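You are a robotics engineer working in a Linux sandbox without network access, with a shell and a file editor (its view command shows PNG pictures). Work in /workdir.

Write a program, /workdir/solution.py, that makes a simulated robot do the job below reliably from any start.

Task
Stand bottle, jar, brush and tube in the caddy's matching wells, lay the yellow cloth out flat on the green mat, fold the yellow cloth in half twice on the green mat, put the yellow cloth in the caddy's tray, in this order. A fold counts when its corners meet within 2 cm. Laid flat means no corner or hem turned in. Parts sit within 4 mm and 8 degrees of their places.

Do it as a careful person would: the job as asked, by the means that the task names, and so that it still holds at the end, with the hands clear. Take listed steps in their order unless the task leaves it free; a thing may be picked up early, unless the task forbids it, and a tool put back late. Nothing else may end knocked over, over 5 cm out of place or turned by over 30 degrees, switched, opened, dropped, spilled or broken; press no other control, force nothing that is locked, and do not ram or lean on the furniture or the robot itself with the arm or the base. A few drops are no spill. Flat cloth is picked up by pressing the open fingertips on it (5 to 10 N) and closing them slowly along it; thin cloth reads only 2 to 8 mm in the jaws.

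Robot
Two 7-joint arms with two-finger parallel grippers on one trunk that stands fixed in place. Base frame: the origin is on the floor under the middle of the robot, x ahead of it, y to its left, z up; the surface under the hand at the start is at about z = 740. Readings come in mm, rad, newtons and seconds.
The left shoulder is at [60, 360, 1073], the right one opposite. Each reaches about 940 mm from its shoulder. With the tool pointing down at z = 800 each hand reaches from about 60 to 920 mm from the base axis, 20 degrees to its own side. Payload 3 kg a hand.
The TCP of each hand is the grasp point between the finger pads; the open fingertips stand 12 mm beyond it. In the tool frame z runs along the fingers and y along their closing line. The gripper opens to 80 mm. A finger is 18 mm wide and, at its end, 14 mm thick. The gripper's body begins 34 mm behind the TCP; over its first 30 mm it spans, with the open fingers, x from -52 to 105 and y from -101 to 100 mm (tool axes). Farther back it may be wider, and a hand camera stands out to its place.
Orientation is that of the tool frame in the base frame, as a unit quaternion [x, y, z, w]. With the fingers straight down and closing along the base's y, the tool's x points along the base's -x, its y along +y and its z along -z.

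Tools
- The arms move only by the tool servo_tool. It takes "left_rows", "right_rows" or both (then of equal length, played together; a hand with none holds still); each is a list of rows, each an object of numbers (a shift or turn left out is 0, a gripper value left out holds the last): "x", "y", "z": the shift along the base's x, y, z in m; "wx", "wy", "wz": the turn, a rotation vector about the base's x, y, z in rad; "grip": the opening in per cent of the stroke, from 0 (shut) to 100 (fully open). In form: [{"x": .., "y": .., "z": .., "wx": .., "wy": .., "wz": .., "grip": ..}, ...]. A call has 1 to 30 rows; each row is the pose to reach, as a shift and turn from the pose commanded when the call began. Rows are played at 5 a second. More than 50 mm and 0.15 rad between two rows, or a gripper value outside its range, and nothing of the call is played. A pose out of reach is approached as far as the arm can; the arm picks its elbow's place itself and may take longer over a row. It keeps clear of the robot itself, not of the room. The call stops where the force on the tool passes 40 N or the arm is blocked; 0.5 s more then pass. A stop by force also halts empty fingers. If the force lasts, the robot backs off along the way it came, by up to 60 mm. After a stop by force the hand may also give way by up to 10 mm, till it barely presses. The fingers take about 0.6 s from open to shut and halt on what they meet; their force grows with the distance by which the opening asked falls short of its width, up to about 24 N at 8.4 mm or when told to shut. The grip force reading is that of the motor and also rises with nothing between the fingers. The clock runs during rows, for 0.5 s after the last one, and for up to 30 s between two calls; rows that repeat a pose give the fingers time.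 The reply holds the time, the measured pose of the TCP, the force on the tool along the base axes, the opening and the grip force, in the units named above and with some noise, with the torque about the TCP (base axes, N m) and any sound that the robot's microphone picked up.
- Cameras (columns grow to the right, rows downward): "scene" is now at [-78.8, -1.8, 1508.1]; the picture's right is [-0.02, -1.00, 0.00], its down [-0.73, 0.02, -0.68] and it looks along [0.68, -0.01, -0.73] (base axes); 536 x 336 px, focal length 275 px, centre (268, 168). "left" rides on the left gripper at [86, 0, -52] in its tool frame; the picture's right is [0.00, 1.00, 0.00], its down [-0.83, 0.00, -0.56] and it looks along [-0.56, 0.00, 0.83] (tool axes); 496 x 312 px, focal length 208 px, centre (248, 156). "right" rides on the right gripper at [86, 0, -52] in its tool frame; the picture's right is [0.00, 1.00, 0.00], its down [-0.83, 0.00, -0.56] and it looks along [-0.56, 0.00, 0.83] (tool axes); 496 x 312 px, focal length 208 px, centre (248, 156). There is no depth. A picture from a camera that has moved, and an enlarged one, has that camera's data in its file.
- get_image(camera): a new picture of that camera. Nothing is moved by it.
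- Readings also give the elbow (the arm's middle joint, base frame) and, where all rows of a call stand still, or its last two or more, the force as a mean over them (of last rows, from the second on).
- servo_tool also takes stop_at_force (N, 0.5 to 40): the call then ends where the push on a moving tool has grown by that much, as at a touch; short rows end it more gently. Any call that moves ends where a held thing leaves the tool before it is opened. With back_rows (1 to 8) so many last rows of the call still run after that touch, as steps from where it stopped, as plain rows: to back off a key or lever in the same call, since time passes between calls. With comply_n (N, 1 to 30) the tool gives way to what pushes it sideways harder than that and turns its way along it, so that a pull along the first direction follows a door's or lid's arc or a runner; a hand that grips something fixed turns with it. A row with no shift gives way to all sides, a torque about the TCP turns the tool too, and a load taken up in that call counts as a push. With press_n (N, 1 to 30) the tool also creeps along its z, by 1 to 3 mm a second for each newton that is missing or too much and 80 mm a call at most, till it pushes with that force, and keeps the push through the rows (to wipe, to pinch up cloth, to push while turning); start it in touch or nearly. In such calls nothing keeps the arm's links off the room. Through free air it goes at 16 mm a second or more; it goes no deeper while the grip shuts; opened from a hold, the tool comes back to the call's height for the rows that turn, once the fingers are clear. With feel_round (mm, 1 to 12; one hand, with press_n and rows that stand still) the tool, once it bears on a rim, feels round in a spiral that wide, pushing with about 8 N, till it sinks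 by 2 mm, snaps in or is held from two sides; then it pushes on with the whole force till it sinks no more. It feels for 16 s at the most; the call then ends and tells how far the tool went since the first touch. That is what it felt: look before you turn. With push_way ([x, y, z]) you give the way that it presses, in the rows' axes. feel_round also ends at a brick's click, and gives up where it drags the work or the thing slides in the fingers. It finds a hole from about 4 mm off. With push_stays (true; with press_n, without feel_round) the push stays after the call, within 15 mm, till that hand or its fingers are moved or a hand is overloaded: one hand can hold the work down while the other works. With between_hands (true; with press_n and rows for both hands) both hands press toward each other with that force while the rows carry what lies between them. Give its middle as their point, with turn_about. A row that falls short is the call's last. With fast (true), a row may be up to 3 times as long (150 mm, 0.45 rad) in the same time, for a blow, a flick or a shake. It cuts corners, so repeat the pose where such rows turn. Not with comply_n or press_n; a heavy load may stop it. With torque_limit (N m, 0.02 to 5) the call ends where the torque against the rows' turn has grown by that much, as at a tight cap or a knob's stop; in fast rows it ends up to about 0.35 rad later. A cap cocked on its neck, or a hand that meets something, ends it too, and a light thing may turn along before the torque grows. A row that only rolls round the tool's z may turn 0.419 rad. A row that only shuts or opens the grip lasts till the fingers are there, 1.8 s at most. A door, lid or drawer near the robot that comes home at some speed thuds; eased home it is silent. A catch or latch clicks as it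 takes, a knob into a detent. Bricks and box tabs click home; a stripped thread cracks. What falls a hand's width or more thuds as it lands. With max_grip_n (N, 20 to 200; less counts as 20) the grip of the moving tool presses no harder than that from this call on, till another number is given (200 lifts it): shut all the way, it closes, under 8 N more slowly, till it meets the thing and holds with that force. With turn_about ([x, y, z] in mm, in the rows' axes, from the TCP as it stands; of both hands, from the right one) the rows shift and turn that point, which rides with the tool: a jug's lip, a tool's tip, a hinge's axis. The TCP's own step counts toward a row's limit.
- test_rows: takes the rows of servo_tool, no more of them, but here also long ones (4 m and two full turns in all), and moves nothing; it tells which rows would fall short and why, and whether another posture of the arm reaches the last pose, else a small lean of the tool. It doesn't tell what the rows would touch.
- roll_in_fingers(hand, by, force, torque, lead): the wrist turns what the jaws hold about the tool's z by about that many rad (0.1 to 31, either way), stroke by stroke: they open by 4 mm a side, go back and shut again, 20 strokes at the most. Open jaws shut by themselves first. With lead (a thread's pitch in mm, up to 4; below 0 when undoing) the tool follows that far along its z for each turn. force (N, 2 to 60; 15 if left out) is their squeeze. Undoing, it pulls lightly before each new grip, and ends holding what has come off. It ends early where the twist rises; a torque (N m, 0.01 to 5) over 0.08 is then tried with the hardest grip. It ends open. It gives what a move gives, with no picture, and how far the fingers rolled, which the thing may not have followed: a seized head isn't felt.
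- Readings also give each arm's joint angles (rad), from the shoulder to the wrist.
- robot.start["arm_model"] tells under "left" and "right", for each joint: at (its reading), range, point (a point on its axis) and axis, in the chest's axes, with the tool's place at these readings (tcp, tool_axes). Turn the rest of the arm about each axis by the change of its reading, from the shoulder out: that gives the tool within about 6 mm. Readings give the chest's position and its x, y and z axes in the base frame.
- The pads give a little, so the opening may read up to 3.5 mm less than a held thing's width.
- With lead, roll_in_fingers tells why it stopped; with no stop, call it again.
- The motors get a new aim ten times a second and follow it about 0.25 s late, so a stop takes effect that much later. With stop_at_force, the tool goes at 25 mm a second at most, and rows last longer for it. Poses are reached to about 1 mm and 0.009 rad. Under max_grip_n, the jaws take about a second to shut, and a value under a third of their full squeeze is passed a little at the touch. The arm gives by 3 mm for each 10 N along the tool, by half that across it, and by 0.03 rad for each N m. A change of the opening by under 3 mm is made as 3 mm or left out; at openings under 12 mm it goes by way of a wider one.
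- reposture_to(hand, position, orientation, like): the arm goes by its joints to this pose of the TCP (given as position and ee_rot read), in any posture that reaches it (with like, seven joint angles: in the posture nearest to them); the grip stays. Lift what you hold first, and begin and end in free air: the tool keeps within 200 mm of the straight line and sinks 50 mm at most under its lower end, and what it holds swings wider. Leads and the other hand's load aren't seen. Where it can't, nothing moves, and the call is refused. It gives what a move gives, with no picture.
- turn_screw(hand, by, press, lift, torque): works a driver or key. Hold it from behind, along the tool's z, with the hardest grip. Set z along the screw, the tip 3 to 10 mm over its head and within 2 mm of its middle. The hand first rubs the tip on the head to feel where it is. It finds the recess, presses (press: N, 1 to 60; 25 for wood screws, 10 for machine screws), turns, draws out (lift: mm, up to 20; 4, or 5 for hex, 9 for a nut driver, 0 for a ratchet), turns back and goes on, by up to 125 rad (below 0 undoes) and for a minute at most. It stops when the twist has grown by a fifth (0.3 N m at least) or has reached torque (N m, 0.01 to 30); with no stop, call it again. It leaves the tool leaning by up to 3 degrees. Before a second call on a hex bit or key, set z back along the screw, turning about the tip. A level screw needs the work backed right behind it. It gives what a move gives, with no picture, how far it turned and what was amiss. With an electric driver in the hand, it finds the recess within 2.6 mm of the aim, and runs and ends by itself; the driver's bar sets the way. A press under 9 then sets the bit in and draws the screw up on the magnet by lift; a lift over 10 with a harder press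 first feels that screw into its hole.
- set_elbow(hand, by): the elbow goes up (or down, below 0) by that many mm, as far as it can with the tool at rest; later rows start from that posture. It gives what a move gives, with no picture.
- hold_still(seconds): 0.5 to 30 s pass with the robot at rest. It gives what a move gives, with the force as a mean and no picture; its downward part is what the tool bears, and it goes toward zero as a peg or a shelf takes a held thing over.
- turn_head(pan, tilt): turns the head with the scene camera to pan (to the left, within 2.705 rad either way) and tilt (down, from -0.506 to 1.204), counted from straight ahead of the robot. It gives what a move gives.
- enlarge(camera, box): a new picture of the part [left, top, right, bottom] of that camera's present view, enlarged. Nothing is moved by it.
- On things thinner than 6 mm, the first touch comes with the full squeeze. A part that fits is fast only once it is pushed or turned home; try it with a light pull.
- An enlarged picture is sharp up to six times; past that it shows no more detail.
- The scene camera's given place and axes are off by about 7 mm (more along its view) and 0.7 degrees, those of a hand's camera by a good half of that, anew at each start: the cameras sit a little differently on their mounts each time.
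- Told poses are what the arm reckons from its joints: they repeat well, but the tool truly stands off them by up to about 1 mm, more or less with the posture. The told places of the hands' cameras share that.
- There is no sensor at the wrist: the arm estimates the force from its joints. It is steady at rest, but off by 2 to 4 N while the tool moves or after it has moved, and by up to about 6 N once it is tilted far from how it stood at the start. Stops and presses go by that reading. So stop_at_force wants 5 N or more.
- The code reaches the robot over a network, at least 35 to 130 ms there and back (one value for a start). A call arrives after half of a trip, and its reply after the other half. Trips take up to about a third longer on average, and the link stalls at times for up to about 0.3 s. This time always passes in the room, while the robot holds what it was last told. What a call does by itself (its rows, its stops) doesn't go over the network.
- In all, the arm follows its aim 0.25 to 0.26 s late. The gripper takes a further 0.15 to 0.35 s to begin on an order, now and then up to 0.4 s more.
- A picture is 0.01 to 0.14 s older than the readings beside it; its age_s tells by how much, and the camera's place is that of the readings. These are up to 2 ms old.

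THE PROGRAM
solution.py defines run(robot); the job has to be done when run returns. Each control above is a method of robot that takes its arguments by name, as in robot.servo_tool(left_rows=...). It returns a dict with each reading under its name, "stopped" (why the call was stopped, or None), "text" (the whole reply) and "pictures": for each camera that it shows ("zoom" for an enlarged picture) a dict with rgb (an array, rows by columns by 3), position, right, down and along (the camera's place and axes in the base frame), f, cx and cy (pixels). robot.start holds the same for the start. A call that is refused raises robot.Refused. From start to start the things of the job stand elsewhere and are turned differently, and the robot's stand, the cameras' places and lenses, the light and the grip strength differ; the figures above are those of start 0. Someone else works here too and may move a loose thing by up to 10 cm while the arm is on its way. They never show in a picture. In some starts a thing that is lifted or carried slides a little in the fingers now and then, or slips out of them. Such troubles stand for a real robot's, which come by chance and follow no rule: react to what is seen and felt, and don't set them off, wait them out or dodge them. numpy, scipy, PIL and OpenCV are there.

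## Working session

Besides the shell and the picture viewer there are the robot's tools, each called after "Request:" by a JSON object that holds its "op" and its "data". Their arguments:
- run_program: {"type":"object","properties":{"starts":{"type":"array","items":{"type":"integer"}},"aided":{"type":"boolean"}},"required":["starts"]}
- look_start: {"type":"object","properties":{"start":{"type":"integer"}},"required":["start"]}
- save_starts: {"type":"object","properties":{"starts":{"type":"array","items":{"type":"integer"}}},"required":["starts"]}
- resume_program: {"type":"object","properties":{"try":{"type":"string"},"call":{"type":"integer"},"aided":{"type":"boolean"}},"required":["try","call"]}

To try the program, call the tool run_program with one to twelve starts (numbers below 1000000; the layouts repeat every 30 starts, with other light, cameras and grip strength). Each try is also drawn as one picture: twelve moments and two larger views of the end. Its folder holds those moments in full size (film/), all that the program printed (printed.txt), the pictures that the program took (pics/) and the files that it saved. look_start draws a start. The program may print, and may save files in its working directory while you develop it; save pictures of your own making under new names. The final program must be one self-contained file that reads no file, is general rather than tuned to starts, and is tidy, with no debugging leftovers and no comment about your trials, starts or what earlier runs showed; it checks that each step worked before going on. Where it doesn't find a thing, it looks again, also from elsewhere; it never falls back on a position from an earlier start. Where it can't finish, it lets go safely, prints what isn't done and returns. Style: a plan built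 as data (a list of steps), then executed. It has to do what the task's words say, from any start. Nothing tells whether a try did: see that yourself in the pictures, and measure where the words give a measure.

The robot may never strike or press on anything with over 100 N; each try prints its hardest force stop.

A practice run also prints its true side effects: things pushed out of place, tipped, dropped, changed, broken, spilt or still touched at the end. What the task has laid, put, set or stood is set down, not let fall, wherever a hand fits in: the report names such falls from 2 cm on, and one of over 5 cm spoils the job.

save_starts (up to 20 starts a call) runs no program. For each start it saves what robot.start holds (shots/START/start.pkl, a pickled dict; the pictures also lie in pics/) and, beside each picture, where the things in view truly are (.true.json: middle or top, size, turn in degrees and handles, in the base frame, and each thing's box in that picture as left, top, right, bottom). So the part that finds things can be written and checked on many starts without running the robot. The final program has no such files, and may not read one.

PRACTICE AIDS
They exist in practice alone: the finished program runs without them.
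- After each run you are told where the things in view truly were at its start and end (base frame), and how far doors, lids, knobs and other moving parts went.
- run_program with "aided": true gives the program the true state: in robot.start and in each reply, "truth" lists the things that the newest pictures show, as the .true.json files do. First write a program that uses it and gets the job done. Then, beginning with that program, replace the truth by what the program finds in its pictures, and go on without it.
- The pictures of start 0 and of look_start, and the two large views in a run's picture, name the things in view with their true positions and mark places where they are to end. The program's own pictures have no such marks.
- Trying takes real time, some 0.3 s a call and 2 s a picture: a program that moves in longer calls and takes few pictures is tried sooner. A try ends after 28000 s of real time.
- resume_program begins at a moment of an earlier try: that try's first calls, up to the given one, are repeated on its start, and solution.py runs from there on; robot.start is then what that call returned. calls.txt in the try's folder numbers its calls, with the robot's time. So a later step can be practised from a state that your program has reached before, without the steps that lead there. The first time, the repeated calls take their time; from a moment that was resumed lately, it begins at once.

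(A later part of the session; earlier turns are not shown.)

```bash
cd /workdir; cat src/30_items.py
```

```text
# ---------------------------------------------------------------- the workplace

OVER_ALL = 130.0


def hand_points(p, opening):
    """Points on the gripper's body, camera and fingers in a pose."""
    bar = [(x, y) for x in np.linspace(-32, 32, 6) for y in np.linspace(-101, 101, 15)]
    stalk = [(x, y) for x in np.linspace(-52, 105, 13) for y in np.linspace(-22, 22, 4)]
    body = [(x, y, z) for x, y in bar + stalk for z in (-34, -49, -64, -85)]
    fingers = [(x, side * (opening / 2 + y), z) for x in (-9, -3, 3, 9) for side in (-1, 1)
               for y, z in (*((y, FINGERTIP) for y in np.linspace(0, 14, 5)), (17, -10), (24, -30))]
    return p[:3] + rotation(p).apply(body), p[:3] + rotation(p).apply(fingers)


def clearance(points, bodies):
    return min((body.distance(points) for body in bodies), default=np.inf)


def arm_balls(hand, p):
    """Balls, as middles and radii, that fill the gripper, the wrist and the forearm's end in a pose."""
    wrist = p[:3] - np.outer([110, 160, 210, 260], rotation(p).apply(UP))
    forearm = wrist[2] - np.outer([-35, 88, 170], towards(bearing(hand, p))) + np.outer([0, 0, 40], UP)
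    gripper = np.vstack(hand_points(p, STROKE))
    return np.vstack([wrist, forearm, gripper]), np.r_[[58] * 5, [85] * 2, [4] * len(gripper)]


def gap_between(poses):
    (lefts, left_radii), (rights, right_radii) = (arm_balls(hand, poses[hand]) for hand in HANDS)
    return (np.linalg.norm(lefts[:, None] - rights, axis=2) - left_radii[:, None] - right_radii).min()


def parting(p, other):
    """The shift that gives a hand room from the other one, where that is close."""
    return np.clip(240 - apart(p, other), 0, 60) * unit(level(p[:3] - other[:3], 0))


class Bench:
    """The robot at its table, with what it has last seen there."""

    def __init__(self, robot):
        self.arms = Arms(robot)
        self.cameras = Cameras(self.arms)
        self.mat = self.mat_half = self.caddy = None
        self.bodies = {}

    def park(self, *hands):
        """Takes the open hands aside; one by one where they cannot go together."""
        for group in (hands, *zip(hands), *zip(hands)):
            with suppress(Setback):
                self._withdraw([hand for hand in group if not self._is_parked(hand)])
        for hand in hands:
            if self.arms.height(hand) > 100 and (self.arms.is_twisted(hand) or not self._is_parked(hand)):
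                self.arms.reposture(hand, pose(PARKING[hand], 0.0))
        if not all(map(self._is_parked, hands)):
            raise Setback("an arm cannot be taken aside")

    def _is_parked(self, hand):
        return np.linalg.norm(self.arms.position(hand) - PARKING[hand]) < 20

    def _withdraw(self, hands):
        paths = {}
        for hand in hands:
            start = self.arms.pose(hand)
            parted = shifted(start, parting(start, self.arms.position(OTHER[hand])) + max(TABLE + 70 - start[2], 0) * UP)
            raised = shifted(parted, max(TABLE + 150 - parted[2], 0) * UP)
            paths[hand] = [reaching(hand, parted), reaching(hand, raised), pose(PARKING[hand], 0.0)]
        if paths:
            self.arms.move(paths, opening=dict.fromkeys(paths, STROKE))

    def travel(self, targets, openings=None):
        """Takes empty hands to their poses, over all that stands on the table."""
        paths = {}
        for hand, target in targets.items():
            start, end = self.arms.pose(hand), target.copy()
            if apart(start, end) > 60 or abs(start[5] - end[5]) > 0.5:
                end = shifted(end, parting(end, targets[OTHER[hand]])) if OTHER[hand] in targets else end
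                start[2], end[2] = max(start[2], TABLE + OVER_ALL), max(end[2], TABLE + OVER_ALL)
            else:
                start[2] = max(start[2], min(end[2], TABLE + 60))
            paths[hand] = [start, end, target]
        self.arms.move(paths, opening=openings or dict.fromkeys(targets, STROKE), dwell=1)

    def from_rims(self, points):
        """How far each point is from the tray's walls and the row of wells, as seen from above."""
        outside = (np.abs(self.caddy.local(points) - CADDY_MIDDLE) - CADDY_HALF).max(-1)
        return np.maximum(outside, TRAY_HALF - 3 - np.abs(self.caddy.local(points)).max(-1))

    def ground(self, points):
        """The height of the caddy's floor or of the table under each point."""
        return np.where((np.abs(self.caddy.local(points) - CADDY_MIDDLE) < CADDY_HALF).all(-1), FLOOR, 0.0)

    def is_over_mat(self, points, margin=0.0):
        return bool((np.abs(self.mat.local(points)) < self.mat_half + margin).all())

    def others(self, item=None):
        return [body for body in self.bodies.values() if body.item is not item]

    def room(self, points, item=None):
        """How far the points keep from the caddy's rims and from the items but one."""
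        over_rims = np.maximum(self.from_rims(points), points[..., 2] - TABLE - RIM)
        return min(clearance(points, self.others(item)), over_rims.min())

    def look_round(self):
        """Finds the mat and the caddy, first from the head and then from the hands."""
        self.park(*HANDS)
        for pan in (None, -0.4, 0.4, 0.0):
            if pan is not None:
                self.arms.robot.turn_head(pan=pan, tilt=0.8)
            scene = self.cameras.look("scene")
            try:
                self.mat, self.mat_half = find_mat(scene)
                break
            except Setback:
                continue
        else:
            raise Setback("the green mat is not in sight")
        self._calibrate(RIGHT, self.mat.at(-50, -150, 360), self.mat.angle + np.pi / 2)
        self.survey_mat()
        self.park(RIGHT)
        near = spot_caddy(scene, self.mat.origin)
        self._calibrate(LEFT, level(near, TABLE + 270) - 50 * self.mat.u, self.mat.angle)
        self.caddy = find_caddy(self.cameras.look(LEFT), near)

    def _calibrate(self, hand, point, yaw):
        for turn in (0.0, 0.6, -0.6, 1.2):
            self.travel({hand: pose(point, yaw + turn)})
            try:
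                return self.cameras.calibrate(hand)
            except Setback:
                continue
        raise Setback(f"the {hand} camera does not show the finger pads clearly")

    def survey_mat(self):
        self.travel({RIGHT: pose(self.mat.at(-50, -150, 360), self.mat.angle + np.pi / 2)})
        self.mat, self.mat_half = find_mat(self.cameras.look(RIGHT))
        log("mat", self.mat.origin, np.degrees(self.mat.angle), self.mat_half)  #D

    def views_of(self, place, height):
        """Pictures of a place from three sides."""
        yaws, views = bearing(LEFT, place) + np.array([1.1, -0.3, -1.7]), []
        for yaw in yaws if self.arms.yaw[LEFT] > yaws[1] else yaws[::-1]:
            self.travel({LEFT: reaching(LEFT, pose(level(place, TABLE + height) - (0.5 * height - 60) * towards(yaw), yaw))})
            self.arms.unwind(LEFT)
            views.append(self.cameras.look(LEFT))
        return views

    def survey_caddy(self):
        """Finds the caddy and the items anew; looks around for what shows badly, and closely at what has strayed."""
        self.bodies, sightings, doubtful = {}, [], ITEMS
        for place in ((0, 45), (0, 300), (220, 120), (-100, 200)):
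            views = self.views_of(self.caddy.at(*place), 240)
            if not sightings:
                self.caddy = find_caddy(views[1], self.caddy.origin)
            sightings += [self._sight(item, views, self.caddy.at(*place), 300) for item in doubtful]
            best = {body.item: body for body in sorted(sightings, key=lambda body: body.score)}
            doubtful = [item for item in ITEMS if best[item].score < GOOD_SCORE]
            if not doubtful:
                break
        for item, body in best.items():
            if not body.stands or apart(body.foot, self.caddy.origin) > 220:
                best[item] = self._sight(item, self.views_of(body.middle, 170), body.middle, 120)
            if best[item].score < LEAST_SCORE:
                raise Setback(f"the {item.name} is not in sight")
        self.bodies = best

    def _sight(self, item, views, near, half):
        well = self.caddy.at(*item.well, FLOOR)
        return Body(item, well, UP) if Finder(item.top, views).fills(well) else Finder(item, views).anywhere(near, half)


# ---------------------------------------------------------------- standing the items in their wells

OVER_RIMS = RIM + 15.0
MOST_ROLLS = 4
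FREE_TABLE = ((0, 330), (-80, 330), (-80, 390), (0, 390), (110, 300))


class Stowing:
    """Moves the items into their wells, with the left hand. What has fallen over is first stood up on the table."""

    def __init__(self, bench):
        self.bench, self.arms, self.cameras = bench, bench.arms, bench.cameras
        self.held_width = None
        self.rolls = 0

    def is_stowed(self, item):
        body = self.bench.bodies.get(item)
        return body is not None and body.stands and apart(body.foot, self.bench.caddy.at(*item.well)) < 12

    def check(self, last):
        self.bench.survey_caddy()
        for item in ITEMS[:ITEMS.index(last) + 1]:
            if not self.is_stowed(item):
                raise Setback(f"the {item.name} does not stand in its well")

    def restore(self):
        """Sees to the first item that has left its well, if there is one."""
        self.bench.survey_caddy()
        for item in ITEMS:
            if not self.is_stowed(item):
                return self.stand(item)

    def stand(self, item):
        """Does what brings the item nearer to its well, from how all items stand or lie."""
        if not self.bench.bodies:
            self.bench.survey_caddy()
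        fallen = [body for body in self.bench.others() if not body.stands]
        try:
            if fallen:
                self._get_out(max(fallen, key=lambda body: body.middle[2]))
            elif not self.is_stowed(item):
                self._stow(item)
        except Exception:
            if self.arms.holds(LEFT):
                self._lower(shifted(self.arms.pose(LEFT), (14 - self.arms.height(LEFT)) * UP))
            raise
        finally:
            self._release()
        if self.arms.is_twisted(LEFT):
            self.bench.park(LEFT)

    def _stow(self, item):
        bench, foot = self.bench, self.bench.bodies[item].foot
        attitude = self._attitude(item, foot)
        if attitude is None:
            return self._get_out(bench.bodies[item])
        bench.travel({LEFT: pose(bench.caddy.at(*item.well, OVER_ALL), attitude[-1])})
        well = find_well(self.cameras.look(LEFT), item, bench.caddy, bench.others())
        bench.travel({LEFT: pose(level(foot, TABLE + OVER_ALL), attitude[-1])})
        body = Finder(item, [self.cameras.look(LEFT)]).standing(level(foot, TABLE + bench.ground(foot)))
        if body.score < LEAST_SCORE or apart(body.foot, foot) > 9:
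            raise Setback(f"the {item.name} is no longer where it stood")
        start, end = (np.r_[place + item.grip_height * UP, attitude] for place in (body.foot, well))
        self._pick(item, start)
        self._carry(body, start, end)
        self._lower(shifted(end, -2 * UP))
        log(" down", item.name, self.arms.position(LEFT) - end[:3], self.arms.force(LEFT))  #D
        self._check_hold(item)
        if self.arms.position(LEFT)[2] > end[2] + 0.7 * (RIM - FLOOR):
            self._carry(Body(item, well, UP), self.arms.pose(LEFT), start)
            raise Setback(f"the {item.name} met the rim of its well")

    def _attitude(self, item, foot):
        """The turn and lean of the hand that keep it clear of the other items, at both ends of the way; or None."""
        caddy, ranked = self.bench.caddy, []
        places = [place + item.grip_height * UP for place in (foot, caddy.at(*item.well, FLOOR))]
        for yaw in set(yaw_choices(LEFT, places[0], caddy.angle, np.pi / 12)) & set(yaw_choices(LEFT, places[1], caddy.angle, np.pi / 12)):
            for lean in (0.0, 0.26, -0.26, 0.45, -0.45):
                grips = [pose(place, yaw, lean, yaw) for place in places]
                if all(within_reach(LEFT, p) for p in grips):
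                    room = min(self._room(p, Body(item, p[:3] - item.grip_height * UP, UP)) for p in grips)
                    ranked.append((room > 2, min(room, 10) - 10 * abs(lean) - 0.7 * abs(yaw - caddy.angle), grips[0][3:]))
        fits, _, attitude = max(ranked, key=lambda entry: entry[:2], default=(False, 0, None))
        log("attitude", item.name, fits, _, attitude)  #D
        return attitude if fits else None

    def _room(self, p, body):
        """How far the open hand in this pose about the body keeps from all that it must not touch."""
        gripper, fingers = hand_points(p, self._opening(body.item))
        points = np.vstack([gripper, fingers])
        over_ground = points[:, 2] - TABLE - self.bench.ground(points)
        return min(self.bench.room(points, body.item), body.distance(gripper) + 4,
                   over_ground[:len(gripper)].min(), 3 * over_ground.min())

    def _get_out(self, body):
        """Takes a body to the free table. Where the hand lacks room, rolls it clear or takes a neighbour away."""
        if self._set_aside(body):
            self.rolls = 0
        elif not body.stands and self.rolls < MOST_ROLLS and self._roll_clear(body):
            self.rolls += 1
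        else:
            self.rolls = 0
            loose = [other for other in self.bench.others(body.item)
                     if not self.is_stowed(other.item) and apart(other.middle, body.middle) < 140]
            if not any(map(self._set_aside, sorted(loose, key=lambda other: apart(other.middle, body.middle)))):
                raise Setback(f"there is no room to grip the {body.item.name}")

    def _set_aside(self, body):
        """Stands the body on the free table, or lays it there ready for that. Tells whether there was a way to."""
        item = body.item
        spots = [self.bench.caddy.at(*place) for place in (FREE_TABLE[::-1] if body.stands else FREE_TABLE)]
        spot = max(spots, key=lambda spot: min(clearance(spot, self.bench.others(item)), 150))
        _, start, end = max(self._handlings(body, spot), key=lambda choice: choice[0], default=(0, None, None))
        if start is None:
            return False
        log("ACT raise", item.name, _, start, end, round(np.degrees(body.carried(start, end).tilt)))  #D
        self.bench.travel({LEFT: np.r_[level(start, TABLE + OVER_ALL), start[3:]]})
        self._pick(item, start)
        self._carry(body, start, end)
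        above = level(end, max(TABLE + 75, self.arms.position(LEFT)[2]))
        turned_round = pose(above, end[5], start[3:5] @ towards(start[5])[:2], end[5])
        self.arms.move({LEFT: [np.r_[above, start[3:]], turned_round, np.r_[above, end[3:]], shifted(end, 12 * UP)]}, step=20)
        self._lower(shifted(end, -7 * UP))
        return True

    def _handlings(self, body, spot):
        """Ranked pairs of poses: one that grips the body across its axis, and one that stands or lays it on the spot."""
        item, course = body.item, heading(body.axis)
        is_upright = body.tilt < 0.1
        yaws = yaw_choices(LEFT, body.middle, course, np.pi / 6 if is_upright else np.pi)
        heights = (item.grip_height,) if is_upright else item.side_grips
        for yaw, lean, height, short in product(yaws, np.linspace(-0.56, 0.56, 17), heights, (0, 4, 7)):
            start = pose(body.at(height), yaw, lean, yaw)
            start[:3] -= short * rotation(start).apply(UP)
            room = self._room(start, body) if within_reach(LEFT, start) else 0
            if room < 2.5:
                continue
            tilt = body.tilt * np.cos(yaw - course)
            for kept, merit in (*((np.clip(tilt, -share * item.sway, share * item.sway), 12 - 3 * share) for share in (0, 0.5, 1)),
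                                (np.copysign(np.pi / 2, tilt), 0)):
                end_lean = lean + tilt - kept
                end_yaw = bearing(LEFT, spot) + (1.45 if merit else 0.4 - np.pi * (tilt > 0))
                end = pose(spot, end_yaw, end_lean, end_yaw)
                end[2] -= body.carried(start, end).bottom
                end_room = self._room(end, body.carried(start, end)) if abs(end_lean) < 1.35 and within_reach(LEFT, end) else 0
                if end_room > 4:
                    yield merit + min(room, 7) + min(end_room, 12) / 2 - short / 2 - 2 * abs(lean), start, end

    def _roll_clear(self, body):
        """Rolls a lying item under the shut fingertips, away from what it lies against. Tells whether it could."""
        ranked = []
        for sign, turn, height in product((1, -1), (0, 0.5, 1, 1.5), body.item.side_grips[:2]):
            way = sign * towards(heading(body.axis) + np.pi / 2)
            top = body.at(height) + (body.item.radius + FINGERTIP) * UP - 6 * way
            for yaw in yaw_choices(LEFT, top, heading(body.axis) + turn * np.pi):
                start = pose(top, yaw)
                hand = np.vstack([part for t in (0, 20, 40) for part in hand_points(shifted(start, t * way), 0)])
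                if within_reach(LEFT, start) and self.bench.room(hand, body.item) > 1.5:
                    ahead = np.linspace(body.foot, body.at(body.item.height), 6) + (body.item.radius + 12) * way
                    ranked.append((self.bench.room(ahead * [1, 1, 0] + (TABLE + 10) * UP, body.item) - 3 * (turn % 1), start, way))
        if not ranked:
            return False
        _, start, way = max(ranked, key=lambda entry: entry[0])
        log("ACT roll", body.item.name, _, start, way)  #D
        self.bench.travel({LEFT: np.r_[level(start, TABLE + OVER_ALL), start[3:]]}, {LEFT: 0})
        self.arms.move({LEFT: shifted(start, 12 * UP)}, step=20)
        self._lower(shifted(start, -5 * UP))
        self.arms.shift([LEFT], 38 * way, step=4, press_n=6, may_stop=True)
        return True

    @staticmethod
    def _opening(item):
        return 2 * item.radius + 15

    def _pick(self, item, grip):
        self.arms.move({LEFT: [np.r_[level(grip, TABLE + OVER_ALL), grip[3:]], np.r_[level(grip, TABLE + 115), grip[3:]]]},
                       opening={LEFT: self._opening(item)}, dwell=2)
        self.arms.move({LEFT: grip}, step=5, stop_at_force=8, may_stop=True)
        if np.linalg.norm(self.arms.position(LEFT) - grip[:3]) > 5:
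            raise Setback(f"the hand met something on its way to the {item.name}")
        self.arms.jaws({LEFT: [0, 0]})
        log(" grip", self.arms.width(LEFT), self.arms.squeeze(LEFT))  #D
        self.held_width = self.arms.width(LEFT)
        if not -6 < self.held_width - 2 * item.radius < 3:
            raise Setback(f"the jaws did not close on the {item.name}")

    def _check_hold(self, item):
        if abs(self.arms.width(LEFT) - self.held_width) > 2:
            raise Setback(f"the {item.name} slid in the fingers")

    def _carry(self, body, start, end):
        """Takes the held body till the hand is over the end, as low and as straight as the rims and the items allow.

        It feels for its hold before and on a rim, where a body that has slid down would drag the caddy along.
        """
        load = np.vstack([body.outline, *hand_points(start, 2 * body.item.radius)])
        vias = [level(self.bench.caddy.at(u, v), start[2]) for u in range(-90, 91, 30) for v in range(-75, 256, 30)]
        vias = sorted(vias, key=lambda via: apart(start, via) + apart(via, end))[:40]
        for least, via in product((FLOOR + 6, OVER_RIMS, 65, 105), [(start[:3] + end[:3]) / 2, *vias]):
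            track = np.r_[np.linspace(start[:3], via, 15), np.linspace(via, end[:3], 15)[1:]]
            shifts = (track - start[:3]) * [1, 1, 0]
            at_rims = self.bench.from_rims(body.outline + shifts[:, None]).min(1) < 12
            needs = np.maximum(least, OVER_RIMS * at_rims)
            heights = (needs - np.linalg.norm(shifts - shifts[:, None], axis=2)).max(1)
            shifts[:, 2] = np.maximum(heights - body.bottom, 6)
            if clearance(load + shifts[:, None], self.bench.others(body.item)) > 7:
                break
        log(" way", least, self.bench.caddy.local(via), shifts[::4, 2])  #D
        first = np.argmax(at_rims)
        onward = first + np.argmax(np.linalg.norm(track[first:] - track[first], axis=1) > 20)
        for leg in filter(len, np.split(shifts, [first + 1, onward + 1])):
            self.arms.move({LEFT: [shifted(start, shift) for shift in leg]}, step=20, gently=True, dwell=1)
            self._check_hold(body.item)

    def _lower(self, p):
        self.arms.move({LEFT: p}, step=4, stop_at_force=6, may_stop=True)

    def _release(self):
        """Opens the hand, if it holds something, and lifts it clear."""
        if self.arms.holds(LEFT):
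            self.arms.jaws({LEFT: np.minimum(self.arms.width(LEFT) + np.array([5, 10, 15, 15]), STROKE)})
        if self.arms.height(LEFT) < OVER_ALL - 10:
            self.arms.shift([LEFT], (OVER_ALL - self.arms.height(LEFT)) * UP, step=25)
```

```bash
cd /workdir; cat src/40_shape.py src/60_flat.py
```

```text
# ---------------------------------------------------------------- the cloth's outline

SIDE = 292.0
HEM_INSET, CORNER_INSET = 4.0, 21.5
SIDEWAYS = {LEFT: -1.0, RIGHT: 1.0}


def across(direction):
    return np.cross(UP, direction)


@dataclass
class Pinch:
    """Where the jaws close on the cloth, the way out of it from there, and how the hand stands for that."""
    point: np.ndarray
    outward: np.ndarray
    opening: float
    yaw: float
    lean: float = 0.0

    def pose(self, height, point=None):
        return pose(level(self.point if point is None else point, TABLE + height), self.yaw, self.lean, self.yaw)


def astride(hand, edge, corner, deeper=0.0, slant=np.pi / 4):
    """The pinch across a corner. The edge is a frame with u from its left corner to its right one."""
    sideways = SIDEWAYS[hand] * edge.u
    outward = np.sin(slant) * sideways - np.cos(slant) * edge.v
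    yaw = heading(np.sin(slant) * edge.v - np.cos(slant) * sideways)
    return Pinch(corner + (CORNER_INSET + deeper) * (edge.v - sideways), outward, 40.0 + deeper, yaw, 0.12)


class Silhouette:
    """The yellow cloth as one picture shows it, redrawn on the table."""

    def __init__(self, view, near, half=520, cell=1.0, height=2.0):
        self.grid, self.height = Grid(Frame(near, 0.0), half, cell), height
        points = self.grid.points(height)
        red, blue = view.tones[..., 1], view.tones[..., 2]
        yellowness = np.where(red < 0.55, red - blue, 0) * (1 - view.hidden)
        sheen = ndimage.binary_erosion(yellowness > 0.28, iterations=2)
        yellow = view.sample(np.maximum(yellowness, sheen), points) > 0.6
        self.mask = ndimage.binary_fill_holes(largest_patch(ndimage.binary_opening(yellow, np.ones((3, 3)))))
        self.area = self.mask.sum() * cell ** 2
        if self.area < 400:
            raise Setback("the cloth is not in sight")
        contours, _ = cv2.findContours(self.mask.astype(np.uint8), cv2.RETR_EXTERNAL, cv2.CHAIN_APPROX_NONE)
        cells = max(contours, key=len)[:, 0]
        self.outline = self.grid.place(cells, height)
        self.is_border = ndimage.binary_erosion(view.shows(points), iterations=4)[cells[:, 1], cells[:, 0]]
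        self.inside = points[self.mask]
        self.middle = self.inside.mean(0)

    def covers(self, points):
        cells = (self.grid.frame.local(points) - self.grid.steps[0]) / self.grid.cell
        return ndimage.map_coordinates(self.mask, [cells[..., 1], cells[..., 0]], order=0)

    def tip(self, direction):
        """The point of the outline that lies farthest that way."""
        index = np.argmax(self.outline @ direction)
        if not self.is_border[index]:
            raise Setback("the end of the cloth is out of sight")
        return self.outline[index]

    def corner(self, outward, sideways):
        """Where the two edges that face these ways meet, from their last centimetres."""
        tip = self.tip(outward + sideways)
        along, aside = (self.outline - tip) @ outward, (self.outline - tip) @ sideways
        front = along[(aside < -6) & (aside > -36) & (along > -25) & self.is_border]
        side = aside[(along < -6) & (along > -36) & (aside > -25) & self.is_border]
        if min(len(front), len(side)) < 5:
            raise Setback("a corner of the cloth is out of shape")
        return tip + np.percentile(front, 60) * outward + np.percentile(side, 60) * sideways

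    def sharpness(self, points):
        """How much of the ground around each point is bare: a half on an edge, three quarters on a corner."""
        disc = np.vstack([circle(np.zeros(3), radius) for radius in (8, 16, 24, 32)])
        return 1 - self.covers(points[:, None] + disc).mean(1)

    def hem_pinches(self, opening=42.0, offset=66.0):
        """Pinches on the outline, some way clockwise from its tips; first those by sharp tips near the right arm."""
        sharpness = ndimage.gaussian_filter1d(self.sharpness(self.outline), 2, mode="wrap")
        peaks = sharpness == ndimage.maximum_filter1d(sharpness, int(60 / self.grid.cell), mode="wrap")
        ranked = []
        for index in np.flatnonzero(peaks):
            onward = np.roll(self.outline, -index, 0)
            stretch = onward[:1 + np.argmax(np.linalg.norm(onward - self.outline[index], axis=1) > offset)]
            ring = circle(stretch[-1], 22)
            if len(stretch) > 20 and 0.2 < self.covers(ring).mean() < 0.8:
                outward = unit(stretch[-1] - ring[self.covers(ring)].mean(0))
                bend = np.abs((stretch - stretch[0]) @ across(unit(stretch[-1] - stretch[0]))).max()
                pinch = Pinch(stretch[-1] - HEM_INSET * outward, outward, opening, heading(outward) % np.pi - np.pi / 2)
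                ranked.append((sharpness[index] - bend / 150 - apart(pinch.point, SHOULDER[RIGHT]) / 1500, pinch))
        return [pinch for _, pinch in sorted(ranked, key=lambda entry: -entry[0])]

    def inner_pinches(self, opening=42.0):
        """Pinches well within the outline, in all directions; first those near the right arm."""
        depth = ndimage.distance_transform_edt(self.mask)[self.mask] * self.grid.cell
        points = self.inside[depth > min(25, depth.max() - 5)]
        points = points[np.argsort(np.linalg.norm(points - SHOULDER[RIGHT], axis=1))[::len(points) // 6 + 1]]
        return [Pinch(point, across(towards(yaw)), opening, yaw)
                for point in points for yaw in bearing(RIGHT, point) + np.array([0.0, 0.8, -0.8, 1.6])]

    def corner_pinch(self, tip, opening, overlap):
        """A pinch astride the tip, as near to it as each finger finds so much cloth to stand on."""
        outward = unit(tip - self.inside[np.linalg.norm(self.inside - tip, axis=1) < 55].mean(0))
        sideways = np.arange(-45.0, 46.0)
        for depth in np.arange(20, opening / 2 + overlap + 16):
            chord = sideways[self.covers(tip - depth * outward + sideways[:, None] * across(outward))]
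            if len(chord) >= opening + 2 * overlap:
                break
        middle = np.clip(chord.mean(), -8, 8) if len(chord) else 0.0
        return Pinch(tip - depth * outward + middle * across(outward), outward, opening, heading(-outward))

    def quadrilateral(self):
        """The corners, counterclockwise, in which four straight lines along the outline meet."""
        outline = self.outline[:, :2]
        corners = cv2.boxPoints(cv2.minAreaRect(outline.astype(np.float32))).astype(float)
        corners = corners[np.argsort([heading(corner - self.middle[:2]) for corner in corners])]
        for reach in (30, 10):
            lines = []
            for a, b in zip(corners, np.roll(corners, -1, 0)):
                along, off = turned(outline - a, -heading(b - a)).T
                near = outline[(np.abs(along / apart(a, b) - 0.5) < 0.36) & (np.abs(off) < reach)]
                if len(near) < 20:
                    raise Setback("the cloth has no four straight edges")
                dx, dy, x, y = cv2.fitLine(near.astype(np.float32), cv2.DIST_HUBER, 0, 0.01, 0.01).ravel()
                lines.append(np.cross([x, y, 1], [x + dx, y + dy, 1]))
            meetings = np.cross(np.roll(lines, 1, 0), lines)
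            corners = meetings[:, :2] / meetings[:, 2:]
        return np.c_[corners, np.full(4, TABLE + self.height)]

    def strays(self, corners):
        """How far the outline strays from the quadrilateral."""
        polygon = corners[:, :2].astype(np.float32)
        return max(abs(cv2.pointPolygonTest(polygon, (float(x), float(y)), True)) for x, y, _ in self.outline[::3])

    def gaps(self, corners):
        """How far the outline stays from each corner."""
        return np.linalg.norm(self.outline - corners[:, None], axis=2).min(1)


# ---------------------------------------------------------------- laying the cloth out flat

# Ways of the hands across the mat, as (v, height).
FLICK = [(-70, 300), (5, 300), (80, 300), (60, 290), (20, 170), (-30, 125), (-70, 90), (-105, 55)]
OVER_THE_EDGE = [(-235, 290), (-235, 110)]
ACROSS_AND_BACK = [(-215, 75), (-150, 55), (0, 70), (70, 65), (45, 90), (-10, 65), (-40, 22)]
MOST_THROWS = 5
LEAST_LACK = 8.0


class Spreading(Holding):
    """All edges are laid towards the mat's near side, with the left hand at the caddy's end."""

    def __init__(self, bench):
        super().__init__(bench)
        self.cloth = None
        self.throws, self.last, self.failed = 0, None, None

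    def lane(self, u):
        return Frame(self.bench.mat.at(u, 0), self.bench.mat.angle)

    def survey(self):
        """Looks for the cloth from above the mat, and from further along it where it does not show whole."""
        mat, sights = self.bench.mat, []
        self.bench.park(LEFT) if self.arms.span() > 320 else self.bench.park(*HANDS)
        for u, v in ((-130, -150), (-330, -150), (70, -120), (-130, -20), (-330, 0)):
            self.bench.travel({RIGHT: reaching(RIGHT, pose(mat.at(u, v, 330), mat.angle + np.pi / 2))})
            self.arms.unwind(RIGHT)
            with suppress(Setback):
                rough = Silhouette(self.cameras.look(RIGHT), mat.origin, 700)
                margins = rough.outline + 30 * unit(rough.outline - rough.middle)
                sights.append(Silhouette(self.cameras.look(RIGHT, margins), rough.middle, 300))
                if sights[-1].is_border.all():
                    break
        if not sights:
            raise Setback("the cloth is not in sight")
        self.cloth = max(sights, key=lambda cloth: (cloth.is_border.all(), cloth.area))
        true_cloth(mat, "survey"); shape(self)  #D
        return self.cloth

    def edge(self, outward):
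        """The tips at both ends of the edge that faces that way, each for its hand."""
        outline = self.cloth.outline
        return {hand: outline[np.argmax(outline @ (outward + SIDEWAYS[hand] * across(outward)))] for hand in HANDS}

    def is_whole(self, tips):
        """Whether the tips are the clean corners of a straight edge of full length."""
        edge = edge_between(tips)
        try:
            self.fitted_together({hand: astride(hand, edge, tip) for hand, tip in tips.items()})
            corners = np.array([self.cloth.corner(-edge.v, SIDEWAYS[hand] * edge.u) for hand in HANDS])
        except Setback:
            return False
        line = np.linspace(*corners, 15)[2:-2]
        is_straight = self.cloth.covers(line + 24 * edge.v).all() and not self.cloth.covers(line - 26 * edge.v).any()
        if self.cloth.area > 0.85 * SIDE ** 2:
            with suppress(Setback):
                square = self.cloth.quadrilateral()
                nearest = np.argmin(np.linalg.norm(square - corners[:, None], axis=2), axis=1)
                log(" square gaps", self.cloth.gaps(square[nearest]))  #D
                if self.cloth.gaps(square[nearest]).max() > 14:
                    return False
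        log(" whole", apart(*corners), self.cloth.gaps(corners), is_straight)  #D
        return is_straight and -48 < apart(*corners) - SIDE < 25 and self.cloth.gaps(corners).max() < 11

    def take_hem(self):
        """Pinches up the hem at some way from a corner, if it can where the cloth lies single."""
        choices = self.cloth.hem_pinches() + self.cloth.inner_pinches()
        pinches = list(islice(filter(None, (self.fitted(RIGHT, pinch) for pinch in choices)), 5))
        for number, pinch in enumerate(pinches):
            for deeper in (0, 18):
                pinch = replace(pinch, point=pinch.point - deeper * pinch.outward)
                self.bench.travel({RIGHT: reaching(RIGHT, pinch.pose(80))}, {RIGHT: pinch.opening})
                if not self.pinch({RIGHT: pinch}):
                    if self.arms.width(RIGHT) < SINGLE_PLEAT or number >= min(3, len(pinches) - 1):
                        return
                    self.release(RIGHT)
                    break
        raise Setback("the cloth could not be pinched up")

    def trail_lowest_corner(self):
        """Lets the cloth hang from the right hand and draws its lowest corner out on the mat."""
        start, top = self.arms.position(RIGHT), self.bench.mat.at(-242, 42, 420)
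        self.held[RIGHT].lean = 0.0
        self.carry({RIGHT: [level(start, TABLE + 300), level(start, TABLE + 420)]})
        self.held[RIGHT].yaw = np.pi / 2
        self.carry({RIGHT: [top]})
        self.arms.rest(1.0)
        self.cameras.look("scene"); true_cloth(self.bench.mat, "hang")  #D
        self.carry({RIGHT: [top - way * LEFTWARD - drop * UP for way, drop in ((0, 60), (15, 105), (130, 205), (295, 290))]})
        return top - 60 * LEFTWARD

    def trail_next_corner(self):
        """Draws the cloth away from the robot between both hands, so that a corner next to the left one trails."""
        lane = Frame(self.bench.mat.at(-276, -136) + 170 * LEFTWARD, heading(-LEFTWARD))
        self.held[LEFT].yaw, self.held[LEFT].lean = -np.pi / 2, 0.0
        self.carry({hand: [self.arms.position(hand) + rise * UP, lane.at(u, 40, 300)]
                    for hand, rise, u in ((LEFT, 150, 0), (RIGHT, 60, 250))})
        span = self.stretch(420) - 10
        self.cameras.look("scene"); true_cloth(self.bench.mat, "curtain")  #D
        self.carry({hand: [lane.at(u, v, height) for v, height in ((0, 260), (30, 200), (160, 140))]
                    for hand, u in ((LEFT, 0), (RIGHT, span))})
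        self.held[LEFT].lean = 0.45
        self.carry({LEFT: [lane.at(0, 262, 48)], RIGHT: [lane.at(span, 262, 25)]})
        self.release(RIGHT)
        return lane.at(170, 90)

    def find_an_edge(self):
        """Ends with two neighbouring corners of the crumpled cloth in the hands."""
        self.take_hem()
        self.take_tip(LEFT, self.trail_lowest_corner(), LEFTWARD)
        self.take_tip(RIGHT, self.trail_next_corner(), -AHEAD)

    def hang(self, frame):
        """Lets the cloth hang taut between the hands, and gives their distance."""
        self.swing_round(frame)
        return self.stretch(280) - 6

    def trail_side(self):
        """Draws the held edge towards the caddy, so that the side at the right hand trails along the near side."""
        mat = self.bench.mat

        def station(u, turn, span):
            return Frame(mat.at(u, -138) - span / 2 * towards(mat.angle - turn), mat.angle - turn)

        span = self.hang(station(80, 0.7, 230))
        self.arms.rest(1.0)
        self.cameras.look("scene"); true_cloth(self.bench.mat, "preside")  #D
        self.lead([(station(u, turn, span), height)
                   for u, turn, height in ((55, 0.75, 240), (-60, 1.1, 130), (-165, 1.5, 45), (-208, 1.62, 20))], span, 25)
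        self.unpinch()

    def throw_flat(self, tips):
        """Takes an edge, swings the opposite one out and lets the cloth settle."""
        lane = self.lane(-125)
        self.take_edge(tips)
        span = self.hang(Frame(lane.at(0, -50), lane.angle))
        self.flick(abreast(lane, span, FLICK))
        self.carry(abreast(lane, span, [(-122, 20)]), step=20)
        self.unpinch()

    def turn_over(self, tips):
        """Draws the cloth up over the table's edge with its other face on top, and lays the held end back on it."""
        lane = self.lane(-130)
        self.take_edge(tips)
        span = self.hang(Frame(lane.at(0, -120), lane.angle))
        self.carry(abreast(lane, span, OVER_THE_EDGE))
        self.carry(abreast(lane, span, ACROSS_AND_BACK), step=25)
        self.unpinch()

    def smooth_across(self, outward, shares):
        """Strokes the cloth out along lines that run like the edge which faces that way, wherever it is too narrow."""
        edge, cloth = edge_between(self.edge(outward)), self.cloth
        extent, steps = edge.local(cloth.outline)[:, 1].max(), np.arange(-80.0, SIDE + 80)
        for share in shares:
            line = Frame(edge.at(0, 38 + share * (extent - 76)), edge.angle)
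            tracks = [steps[cloth.covers(line.at(steps, v))] for v in (-26, 0, 26)]
            left, right = np.array([track[[0, -1]] for track in tracks if len(track) > 100]).T
            lack = SIDE - (right - left).min()
            log(" line", share, left, right, lack)  #D
            if lack > LEAST_LACK:
                for hand, here, there in ((LEFT, left, right), (RIGHT, right, left)):
                    sign = SIDEWAYS[hand]
                    start = sign * ((sign * here).min() - 60)
                    end = sign * min((sign * here).max() + lack + 4, (sign * here).min() + 60)
                    anchors = [line.at(there[1] + sign * inset, v) for v in (0, -40, -80) for inset in (35, 65, 95, 125)]
                    with suppress(Setback):
                        self.stroke(hand, line, start, end, [p for p in anchors if cloth.covers(circle(p, 15)).all()])

    def smooth(self):
        log("ACT iron")  #D
        self.bench.park(RIGHT)
        self.smooth_across(-self.bench.mat.v, (0, 0.5, 1))
        self.smooth_across(-self.bench.mat.u, (0,))

    def spread(self):
        log("ACT spread")  #D
        self.find_an_edge()
        self.trail_side()
        self.throws = 0

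    def throw_near_edge(self):
        log("ACT near")  #D
        self.throw_flat(self.edge(-self.bench.mat.v))

    def throw_side(self):
        log("ACT side")  #D
        self.throw_flat(self.edge(-self.bench.mat.u))

    def throw_turned_over(self):
        """Brings the far corners near with their other face on top, where they can be stroked out."""
        log("ACT flip")  #D
        self.turn_over(self.edge(-self.bench.mat.v))
        self.survey()
        self.bench.park(RIGHT)
        self.smooth_across(-self.bench.mat.v, (0,))
        self.survey()
        self.throw_near_edge()

    def has_far_corner_turned_in(self):
        with suppress(Setback):
            return self.cloth.gaps(self.corners(self.cloth)[2:]).max() > 13
        return True

    def next_move(self):
        """What brings the cloth nearer to lying flat, from how it lies and what was done last."""
        openness = self.cloth.area / SIDE ** 2
        if self.last in (self.throw_near_edge, self.throw_side, self.throw_turned_over) and openness > 0.7:
            return self.smooth
        if self.throws >= MOST_THROWS:
            return self.spread
        if self.last == self.smooth and openness > 0.8:
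            is_stuck = self.has_far_corner_turned_in() and self.throws % 2
            return self.throw_turned_over if is_stuck else self.throw_side
        if openness > 0.4 and self.failed != self.throw_near_edge and self.is_whole(self.edge(-self.bench.mat.v)):
            return self.throw_near_edge
        return self.spread

    def lay_out(self):
        move = self.next_move()
        self.throws += 1 if move != self.smooth else 0
        self.last, self.failed = None, move
        move()
        self.last, self.failed = move, None

    def corners(self, cloth):
        """The corners, from the near one at the caddy's end on, counterclockwise."""
        corners = cloth.quadrilateral()
        return np.roll(corners, -np.argmin(corners @ (self.bench.mat.u + self.bench.mat.v)), 0)

    def expect(self, length, width, slack):
        """Looks whether the cloth lies on the mat as a rectangle of that size, and gives its corners."""
        corners = self.survey().quadrilateral()
        sides = np.sort(np.linalg.norm(corners - np.roll(corners, 1, 0), axis=1))
        if np.abs(sides - [width, width, length, length]).max() > slack:
            raise Setback(f"the sides of the cloth measure {', '.join(f'{side:.0f}' for side in sides)} mm")
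        if self.cloth.strays(corners) > slack - 2:
            raise Setback("a hem of the cloth is out of line")
        if not self.bench.is_over_mat(corners, 12):
            raise Setback("the cloth does not lie wholly on the mat")
        return corners

    def check_flat(self):
        corners = self.expect(SIDE, SIDE, 16)
        tips = np.array([self.cloth.tip(corner - self.cloth.middle) for corner in corners])
        gaps, sharpness = self.cloth.gaps(corners), self.cloth.sharpness(tips)
        log(" sharp", sharpness * 100)  #D
        if ((gaps > 15) | (sharpness < np.where(gaps > 9, 0.66, 0.645))).any():
            raise Setback("a corner of the cloth is turned in")
        if self.cloth.area < 0.97 * SIDE ** 2:
            raise Setback("the cloth lies in pleats")
```

```bash
cd /workdir; cat src/50_hold.py; cat dev/x_cloth.py; cat dev/build.sh
```

```text
# ---------------------------------------------------------------- holding the cloth

AHEAD, LEFTWARD = towards(0.0), towards(np.pi / 2)
SINGLE_PLEAT = 2.8
STROKE_PRESS, STROKE_LIFT, STROKE_OPENING, ANCHOR_SINK = 6.0, 0.5, 44.0, 4.0


def edge_between(corners):
    return Frame(corners[LEFT], heading(corners[RIGHT] - corners[LEFT]))


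def middle_between(corners):
    return Frame((corners[LEFT] + corners[RIGHT]) / 2, edge_between(corners).angle)


def abreast(frame, span, profile):
    """Ways for both hands, on either side of the frame's origin, through (v, height) pairs."""
    return {hand: [frame.at(SIDEWAYS[hand] * span / 2, v, height) for v, height in profile] for hand in HANDS}


def arc(start, end, height):
    """Stations from one frame to another."""
    turn = wrapped(end.angle - start.angle)
    return [(Frame(start.origin + t * (end.origin - start.origin), start.angle + t * turn), height)
            for t in np.linspace(0, 1, 7)]


class Holding:
    """Pinches the cloth up from the table, carries it and lets it go."""

    def __init__(self, bench):
        self.bench, self.arms, self.cameras = bench, bench.arms, bench.cameras
        self.held = {}

    def look(self, hand, near, half, cell=1.0):
        view = self.cameras.look(hand)
        true_cloth(self.bench.mat, sys._getframe(1).f_code.co_name.strip("<>"))  #D
        return Silhouette(view, near, half, cell)

    def fitted(self, hand, pinch, beside=None, origin=None):
        """The pinch, turned and leant as little as it takes to get there from the origin, clear of all; or None."""
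        changes = [(askew, lean) for askew in (0.0, 0.25, -0.25, 0.5, -0.5)
                   for lean in (pinch.lean, 0.0, 0.12, -0.12, 0.24, -0.24, 0.33, -0.36, -0.5)]
        way = [pinch.point] if origin is None else np.linspace(pinch.point, origin, 6)
        for askew, lean in sorted(changes, key=lambda change: 1.5 * abs(change[0]) + abs(change[1] - pinch.lean)):
            for yaw in yaw_choices(hand, pinch.point, pinch.yaw + askew):
                choice = replace(pinch, yaw=yaw, lean=lean)
                if all(self._is_feasible(hand, replace(choice, point=point), beside) for point in way):
                    return choice
        return None

    def _is_feasible(self, hand, pinch, beside):
        body, fingers = hand_points(pinch.pose(14), pinch.opening)
        return (within_reach(hand, pinch.pose(14), 4) and self.bench.room(np.vstack([body, fingers])) > 8
                and self.bench.mat.local(pinch.point)[1] > -self.bench.mat_half[1]
                and (beside is None or min(gap_between({hand: pinch.pose(h), OTHER[hand]: beside}) for h in (14, 62)) > 12))

    def pinch(self, pinches, press=10.0):
        """Presses the open fingertips on the cloth and closes them along it. Gives the hands that caught nothing."""
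        self._press(pinches, press)
        return self._shut(pinches, press)

    def _slide_outer_fingers(self, pinches, widths, press):
        rows = {hand: [dict(zip("xyz", map(float, (width - self.arms.width(hand)) / 2000 * p.outward)),
                            grip=float(100 * width / STROKE)) for width in widths(p)] for hand, p in pinches.items()}
        self.arms.play(rows, press_n=press)

    def _press(self, pinches, press):
        openings = {hand: p.opening for hand, p in pinches.items()}
        self.arms.move({hand: p.pose(42) for hand, p in pinches.items()}, step=20, opening=openings)
        self.arms.move({hand: p.pose(22) for hand, p in pinches.items()}, step=5, stop_at_force=15, may_stop=True)
        self.arms.jaws({hand: [opening] * 6 for hand, opening in openings.items()}, press_n=press)

    def _shut(self, pinches, press):
        zs = [self.arms.height(hand) for hand in pinches]  #D
        self.arms.jaws({hand: [0, 0] for hand in pinches}, press_n=press, max_grip_n=20)
        self.arms.shift(pinches, 10 * UP, step=5, may_stop=True)
        self.arms.jaws({hand: [0, 0] for hand in pinches}, max_grip_n=200)
        self.cameras.look("scene"); true_cloth(self.bench.mat, "pinched")  #D
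        for z, (hand, p) in zip(zs, pinches.items()): log(" pinch", hand, self.arms.readings["time"], self.bench.mat.local(p.point), p.opening, "lean", p.lean, "z", z, "w", self.arms.width(hand), self.arms.squeeze(hand), "OK" if self.arms.holds(hand) else "MISS")  #D
        self.held.update({hand: p for hand, p in pinches.items() if self.arms.holds(hand)})
        return [hand for hand in pinches if hand not in self.held]

    def stroke(self, hand, line, start, end, anchors):
        """One hand holds the cloth down at one of the anchors, while the other strokes along a frame's u."""
        outward = SIDEWAYS[hand] * line.u
        ends = (Pinch(line.at(u, 0), line.v, STROKE_OPENING, heading(-outward)) for u in np.linspace(end, start, 12)[:6])
        last = next(filter(None, (self.fitted(hand, pinch, origin=line.at(start, 0)) for pinch in ends)), None)
        if last is None:
            log(" no stroke", hand)  #D
            return
        first = replace(last, point=line.at(start, 0))
        anchor = self._anchor(OTHER[hand], anchors, heading(outward), first.pose(22))
        log(" stroke", hand, self.bench.mat.local(first.point), self.bench.mat.local(last.point), round(abs(end - start)), round(first.lean, 2), anchor is not None and self.bench.mat.local(anchor), anchor is not None and anchor[3:5] * 10)  #D
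        if anchor is None:
            return
        poses, openings = {hand: first.pose(22), OTHER[hand]: anchor}, {hand: STROKE_OPENING, OTHER[hand]: 0}
        self.bench.travel({h: shifted(p, 25 * UP) for h, p in poses.items()}, openings)
        self.arms.move(poses, step=8, stop_at_force=15, may_stop=True)
        self.arms.jaws({h: [opening] * 6 for h, opening in openings.items()}, press_n=STROKE_PRESS)
        self.arms.shift([OTHER[hand]], -ANCHOR_SINK * UP, may_stop=True)
        self.arms.shift([hand], last.point - first.point + STROKE_LIFT * UP, step=8, stop_at_force=22, may_stop=True)
        log("  stroked", *[(self.bench.mat.local(self.arms.position(h)).round().tolist(), round(float(self.arms.height(h)), 1), self.arms.force(h).tolist()) for h in poses])  #D
        self.arms.shift(HANDS, 40 * UP, step=20)
        self.cameras.look("scene"); true_cloth(self.bench.mat, "stroked")  #D

    def _anchor(self, hand, points, yaw, beside):
        """The pose of a hand whose shut fingers hold down one of the points, clear of the other hand; or None."""
        for point, lean, turn in product(points, (0.2, 0.36), (0.0, 0.4, -0.4)):
            for choice in yaw_choices(hand, point, yaw + turn):
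                with suppress(Setback):
                    p = reaching(hand, pose(level(point, TABLE + 22), choice, lean, yaw))
                    if (np.hypot(*p[3:5]) < 0.55 and gap_between({hand: p, OTHER[hand]: beside}) > 12
                            and self.bench.room(np.vstack(hand_points(shifted(p, -8 * UP), 0))) > 8):
                        return p
        return None

    def take_tip(self, hand, near, direction):
        """Pinches astride the tip that points that way, further in after each miss."""
        pinch = Pinch(near, direction, STROKE, heading(-direction))
        for attempt in range(3):
            for height, half in ((150, 200), (70, 90))[min(attempt, 1):]:
                self.bench.travel({hand: reaching(hand, pinch.pose(height))})
                cloth = self.look(hand, pinch.point, half)
                pinch = cloth.corner_pinch(cloth.tip(direction), 40 + 6 * attempt, 10 + 3 * attempt)
                log(" tip", self.bench.mat.local(pinch.point), round(np.degrees(heading(pinch.outward))), round(apart(pinch.point, self.arms.position(OTHER[hand]))))  #D
                pinch = self.fitted(hand, pinch, beside=self.arms.pose(OTHER[hand]))
                if pinch is None:
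                    raise Setback("a tip of the cloth lies out of reach")
            if not self.pinch({hand: pinch}):
                return
        raise Setback("a tip of the cloth could not be pinched up")

    def fitted_together(self, pinches):
        pinches = dict(pinches)
        for hand in pinches:
            beside = pinches[OTHER[hand]].pose(14) if OTHER[hand] in pinches else self.arms.pose(OTHER[hand])
            pinches[hand] = self.fitted(hand, pinches[hand], beside)
            if pinches[hand] is None:
                raise Setback("the cloth lies out of reach")
        return pinches

    def take_edge(self, corners):
        """Hovers over both corners of an edge, aims anew from there and pinches across them; again after a miss."""
        edge = edge_between(corners)
        pinches = {hand: astride(hand, edge, corner) for hand, corner in corners.items()}
        for attempt in range(4):
            hovering = {hand: reaching(hand, p.pose(62)) for hand, p in self.fitted_together(pinches).items()}
            self.bench.travel(hovering, dict.fromkeys(pinches, 60))
            aimed = {}
            for hand, pinch in pinches.items():
                corner = self.look(hand, pinch.point + 30 * pinch.outward, 70, 0.5).corner(-edge.v, SIDEWAYS[hand] * edge.u)
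                aimed[hand] = astride(hand, edge, corner, 3 * attempt)
                if apart(aimed[hand].point, pinch.point) > 35:
                    raise Setback("the cloth is no longer where it lay")
            pinches = {hand: aimed[hand] for hand in self.pinch(self.fitted_together(aimed))}
            if not pinches:
                return
        raise Setback("the cloth could not be pinched up")

    def holding_pose(self, hand, point):
        return reaching(hand, self.held[hand].pose(point[2] - TABLE, point))

    def carry(self, ways, step=40.0):
        """Leads the holding hands through points."""
        self.arms.move({hand: [self.holding_pose(hand, point) for point in way] for hand, way in ways.items()},
                       step=step, gently=True)
        self.check_hold()

    def check_hold(self):
        if not all(self.arms.holds(hand) for hand in self.held):
            raise Setback("the cloth slipped out of the fingers")

    def lead(self, stations, span, step=35.0):
        """Leads the edge that both hands hold through stations: each a frame at the edge's middle and a height."""
        paths = {hand: [] for hand in HANDS}
        for edge, height in stations:
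            for hand, (point,) in abreast(edge, span, [(0, height)]).items():
                held, aim = self.held[hand], astride(hand, edge, point, slant=0.58)
                held.yaw, held.lean, held.outward = held.yaw + wrapped(aim.yaw - held.yaw), aim.lean, aim.outward
                paths[hand].append(self.holding_pose(hand, point))
        self.arms.move(paths, step=step, gently=True)
        self.check_hold()

    def swing_round(self, frame):
        """Lifts the edge that both hands hold and swings it round till it lies along the frame's u."""
        edge = middle_between({hand: self.arms.position(hand) for hand in HANDS})
        self.lead(arc(Frame(edge.at(0, 50), edge.angle), frame, 300), np.clip(self.arms.span(), 185, 220))

    def stretch(self, most):
        """Draws the right hand away from the left till the cloth is taut, and gives their distance."""
        away = unit(level(self.arms.position(RIGHT) - self.arms.position(LEFT), 0))
        farthest = reaching(RIGHT, shifted(self.arms.pose(RIGHT), (most - self.arms.span()) * away))
        self.arms.move({RIGHT: farthest}, step=5, stop_at_force=6, may_stop=True)
        log(" stretch", self.arms.readings["time"], self.arms.span())  #D
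        self.check_hold()
        return self.arms.span()

    def flick(self, ways):
        """Goes through the points row by row, quickly and without turning the hands, so that the cloth swings."""
        samples = {}
        for hand, way in ways.items():
            farthest = max(way, key=lambda point: apart(point, SHOULDER[hand]))
            samples[hand] = [np.r_[point, self.holding_pose(hand, farthest)[3:]] for point in way]
        self.arms.move({hand: poses[0] for hand, poses in samples.items()}, step=25, gently=True)
        self.arms.rest(2.0)
        self.cameras.look("scene"); true_cloth(self.bench.mat, "preflick"); swing_test(self, samples)  #D
        self.arms.follow(samples, fast=True)
        self.check_hold()

    def unpinch(self, hands=HANDS, press=6.0):
        """Sets the fingertips down and spreads the pleats out flat again, outwards, as the jaws open."""
        pinches = {hand: self.held.pop(hand) for hand in hands}
        self.arms.jaws({hand: [0] * 6 for hand in hands}, press_n=press)
        self._slide_outer_fingers(pinches, lambda p: np.linspace(13, min(p.opening + 4, STROKE), 8), press)
        self.arms.shift(hands, 45 * UP, step=15)

    def release(self, *hands):
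        self.arms.jaws(dict.fromkeys(hands, 24))
        self.held = {hand: pinch for hand, pinch in self.held.items() if hand not in hands}

    def let_go(self):
        """Puts down on the mat what the hands still hold, and takes them aside."""
        self.held = {hand: pinch for hand, pinch in self.held.items() if self.arms.holds(hand)}
        if self.held and not all(self._is_low_over_mat(hand) for hand in self.held):
            self._bring_over_mat(RIGHT if RIGHT in self.held else LEFT)
        if self.held:
            hands = list(self.held)
            with suppress(Setback):
                self.arms.shift(hands, (min(map(self.arms.height, hands)) - 30) * -UP, step=5, stop_at_force=10)
            self.release(*hands)
            self._rise(hands)
        self.bench.park(*HANDS)

    def _rise(self, hands):
        """Goes straight up, so that cloth which clings to a finger falls back where it lay."""
        with suppress(Setback):
            self.arms.move({hand: reaching(hand, shifted(self.arms.pose(hand), 330 * UP)) for hand in hands}, dwell=4)

    def _is_low_over_mat(self, hand):
        return self.arms.height(hand) < 70 and self.bench.is_over_mat(self.arms.position(hand))

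    def _bring_over_mat(self, hand):
        mat = self.bench.mat
        if OTHER[hand] in self.held:
            self.release(OTHER[hand])
        with suppress(Setback):
            self.bench.park(OTHER[hand])
        for attempt in range(3):
            with suppress(Setback):
                self.held[hand].lean = 0.0
                self.carry({hand: [level(self.arms.position(hand), TABLE + 380 - 60 * attempt), mat.at(-130, 50, 330)]})
                self.carry({hand: [mat.at(-150, 10, 200), mat.at(-190, -90, 50)]})
            if self._is_low_over_mat(hand) or not self.arms.holds(hand):
                return
TIME_LIMIT=1250; LOOPS=3; ITEMS_TOO=True
#!/bin/bash
# dev/build.sh [extra.py]: dev build (with logging);  dev/build.sh final : clean build
cd /workdir
if [ "$1" = final ]; then cat src/*.py | grep -v '#D$' > solution.py
else cat src/*.py dev/dbg.py dev/ids.py "$@" > solution.py; fi
python -m py_compile solution.py
```

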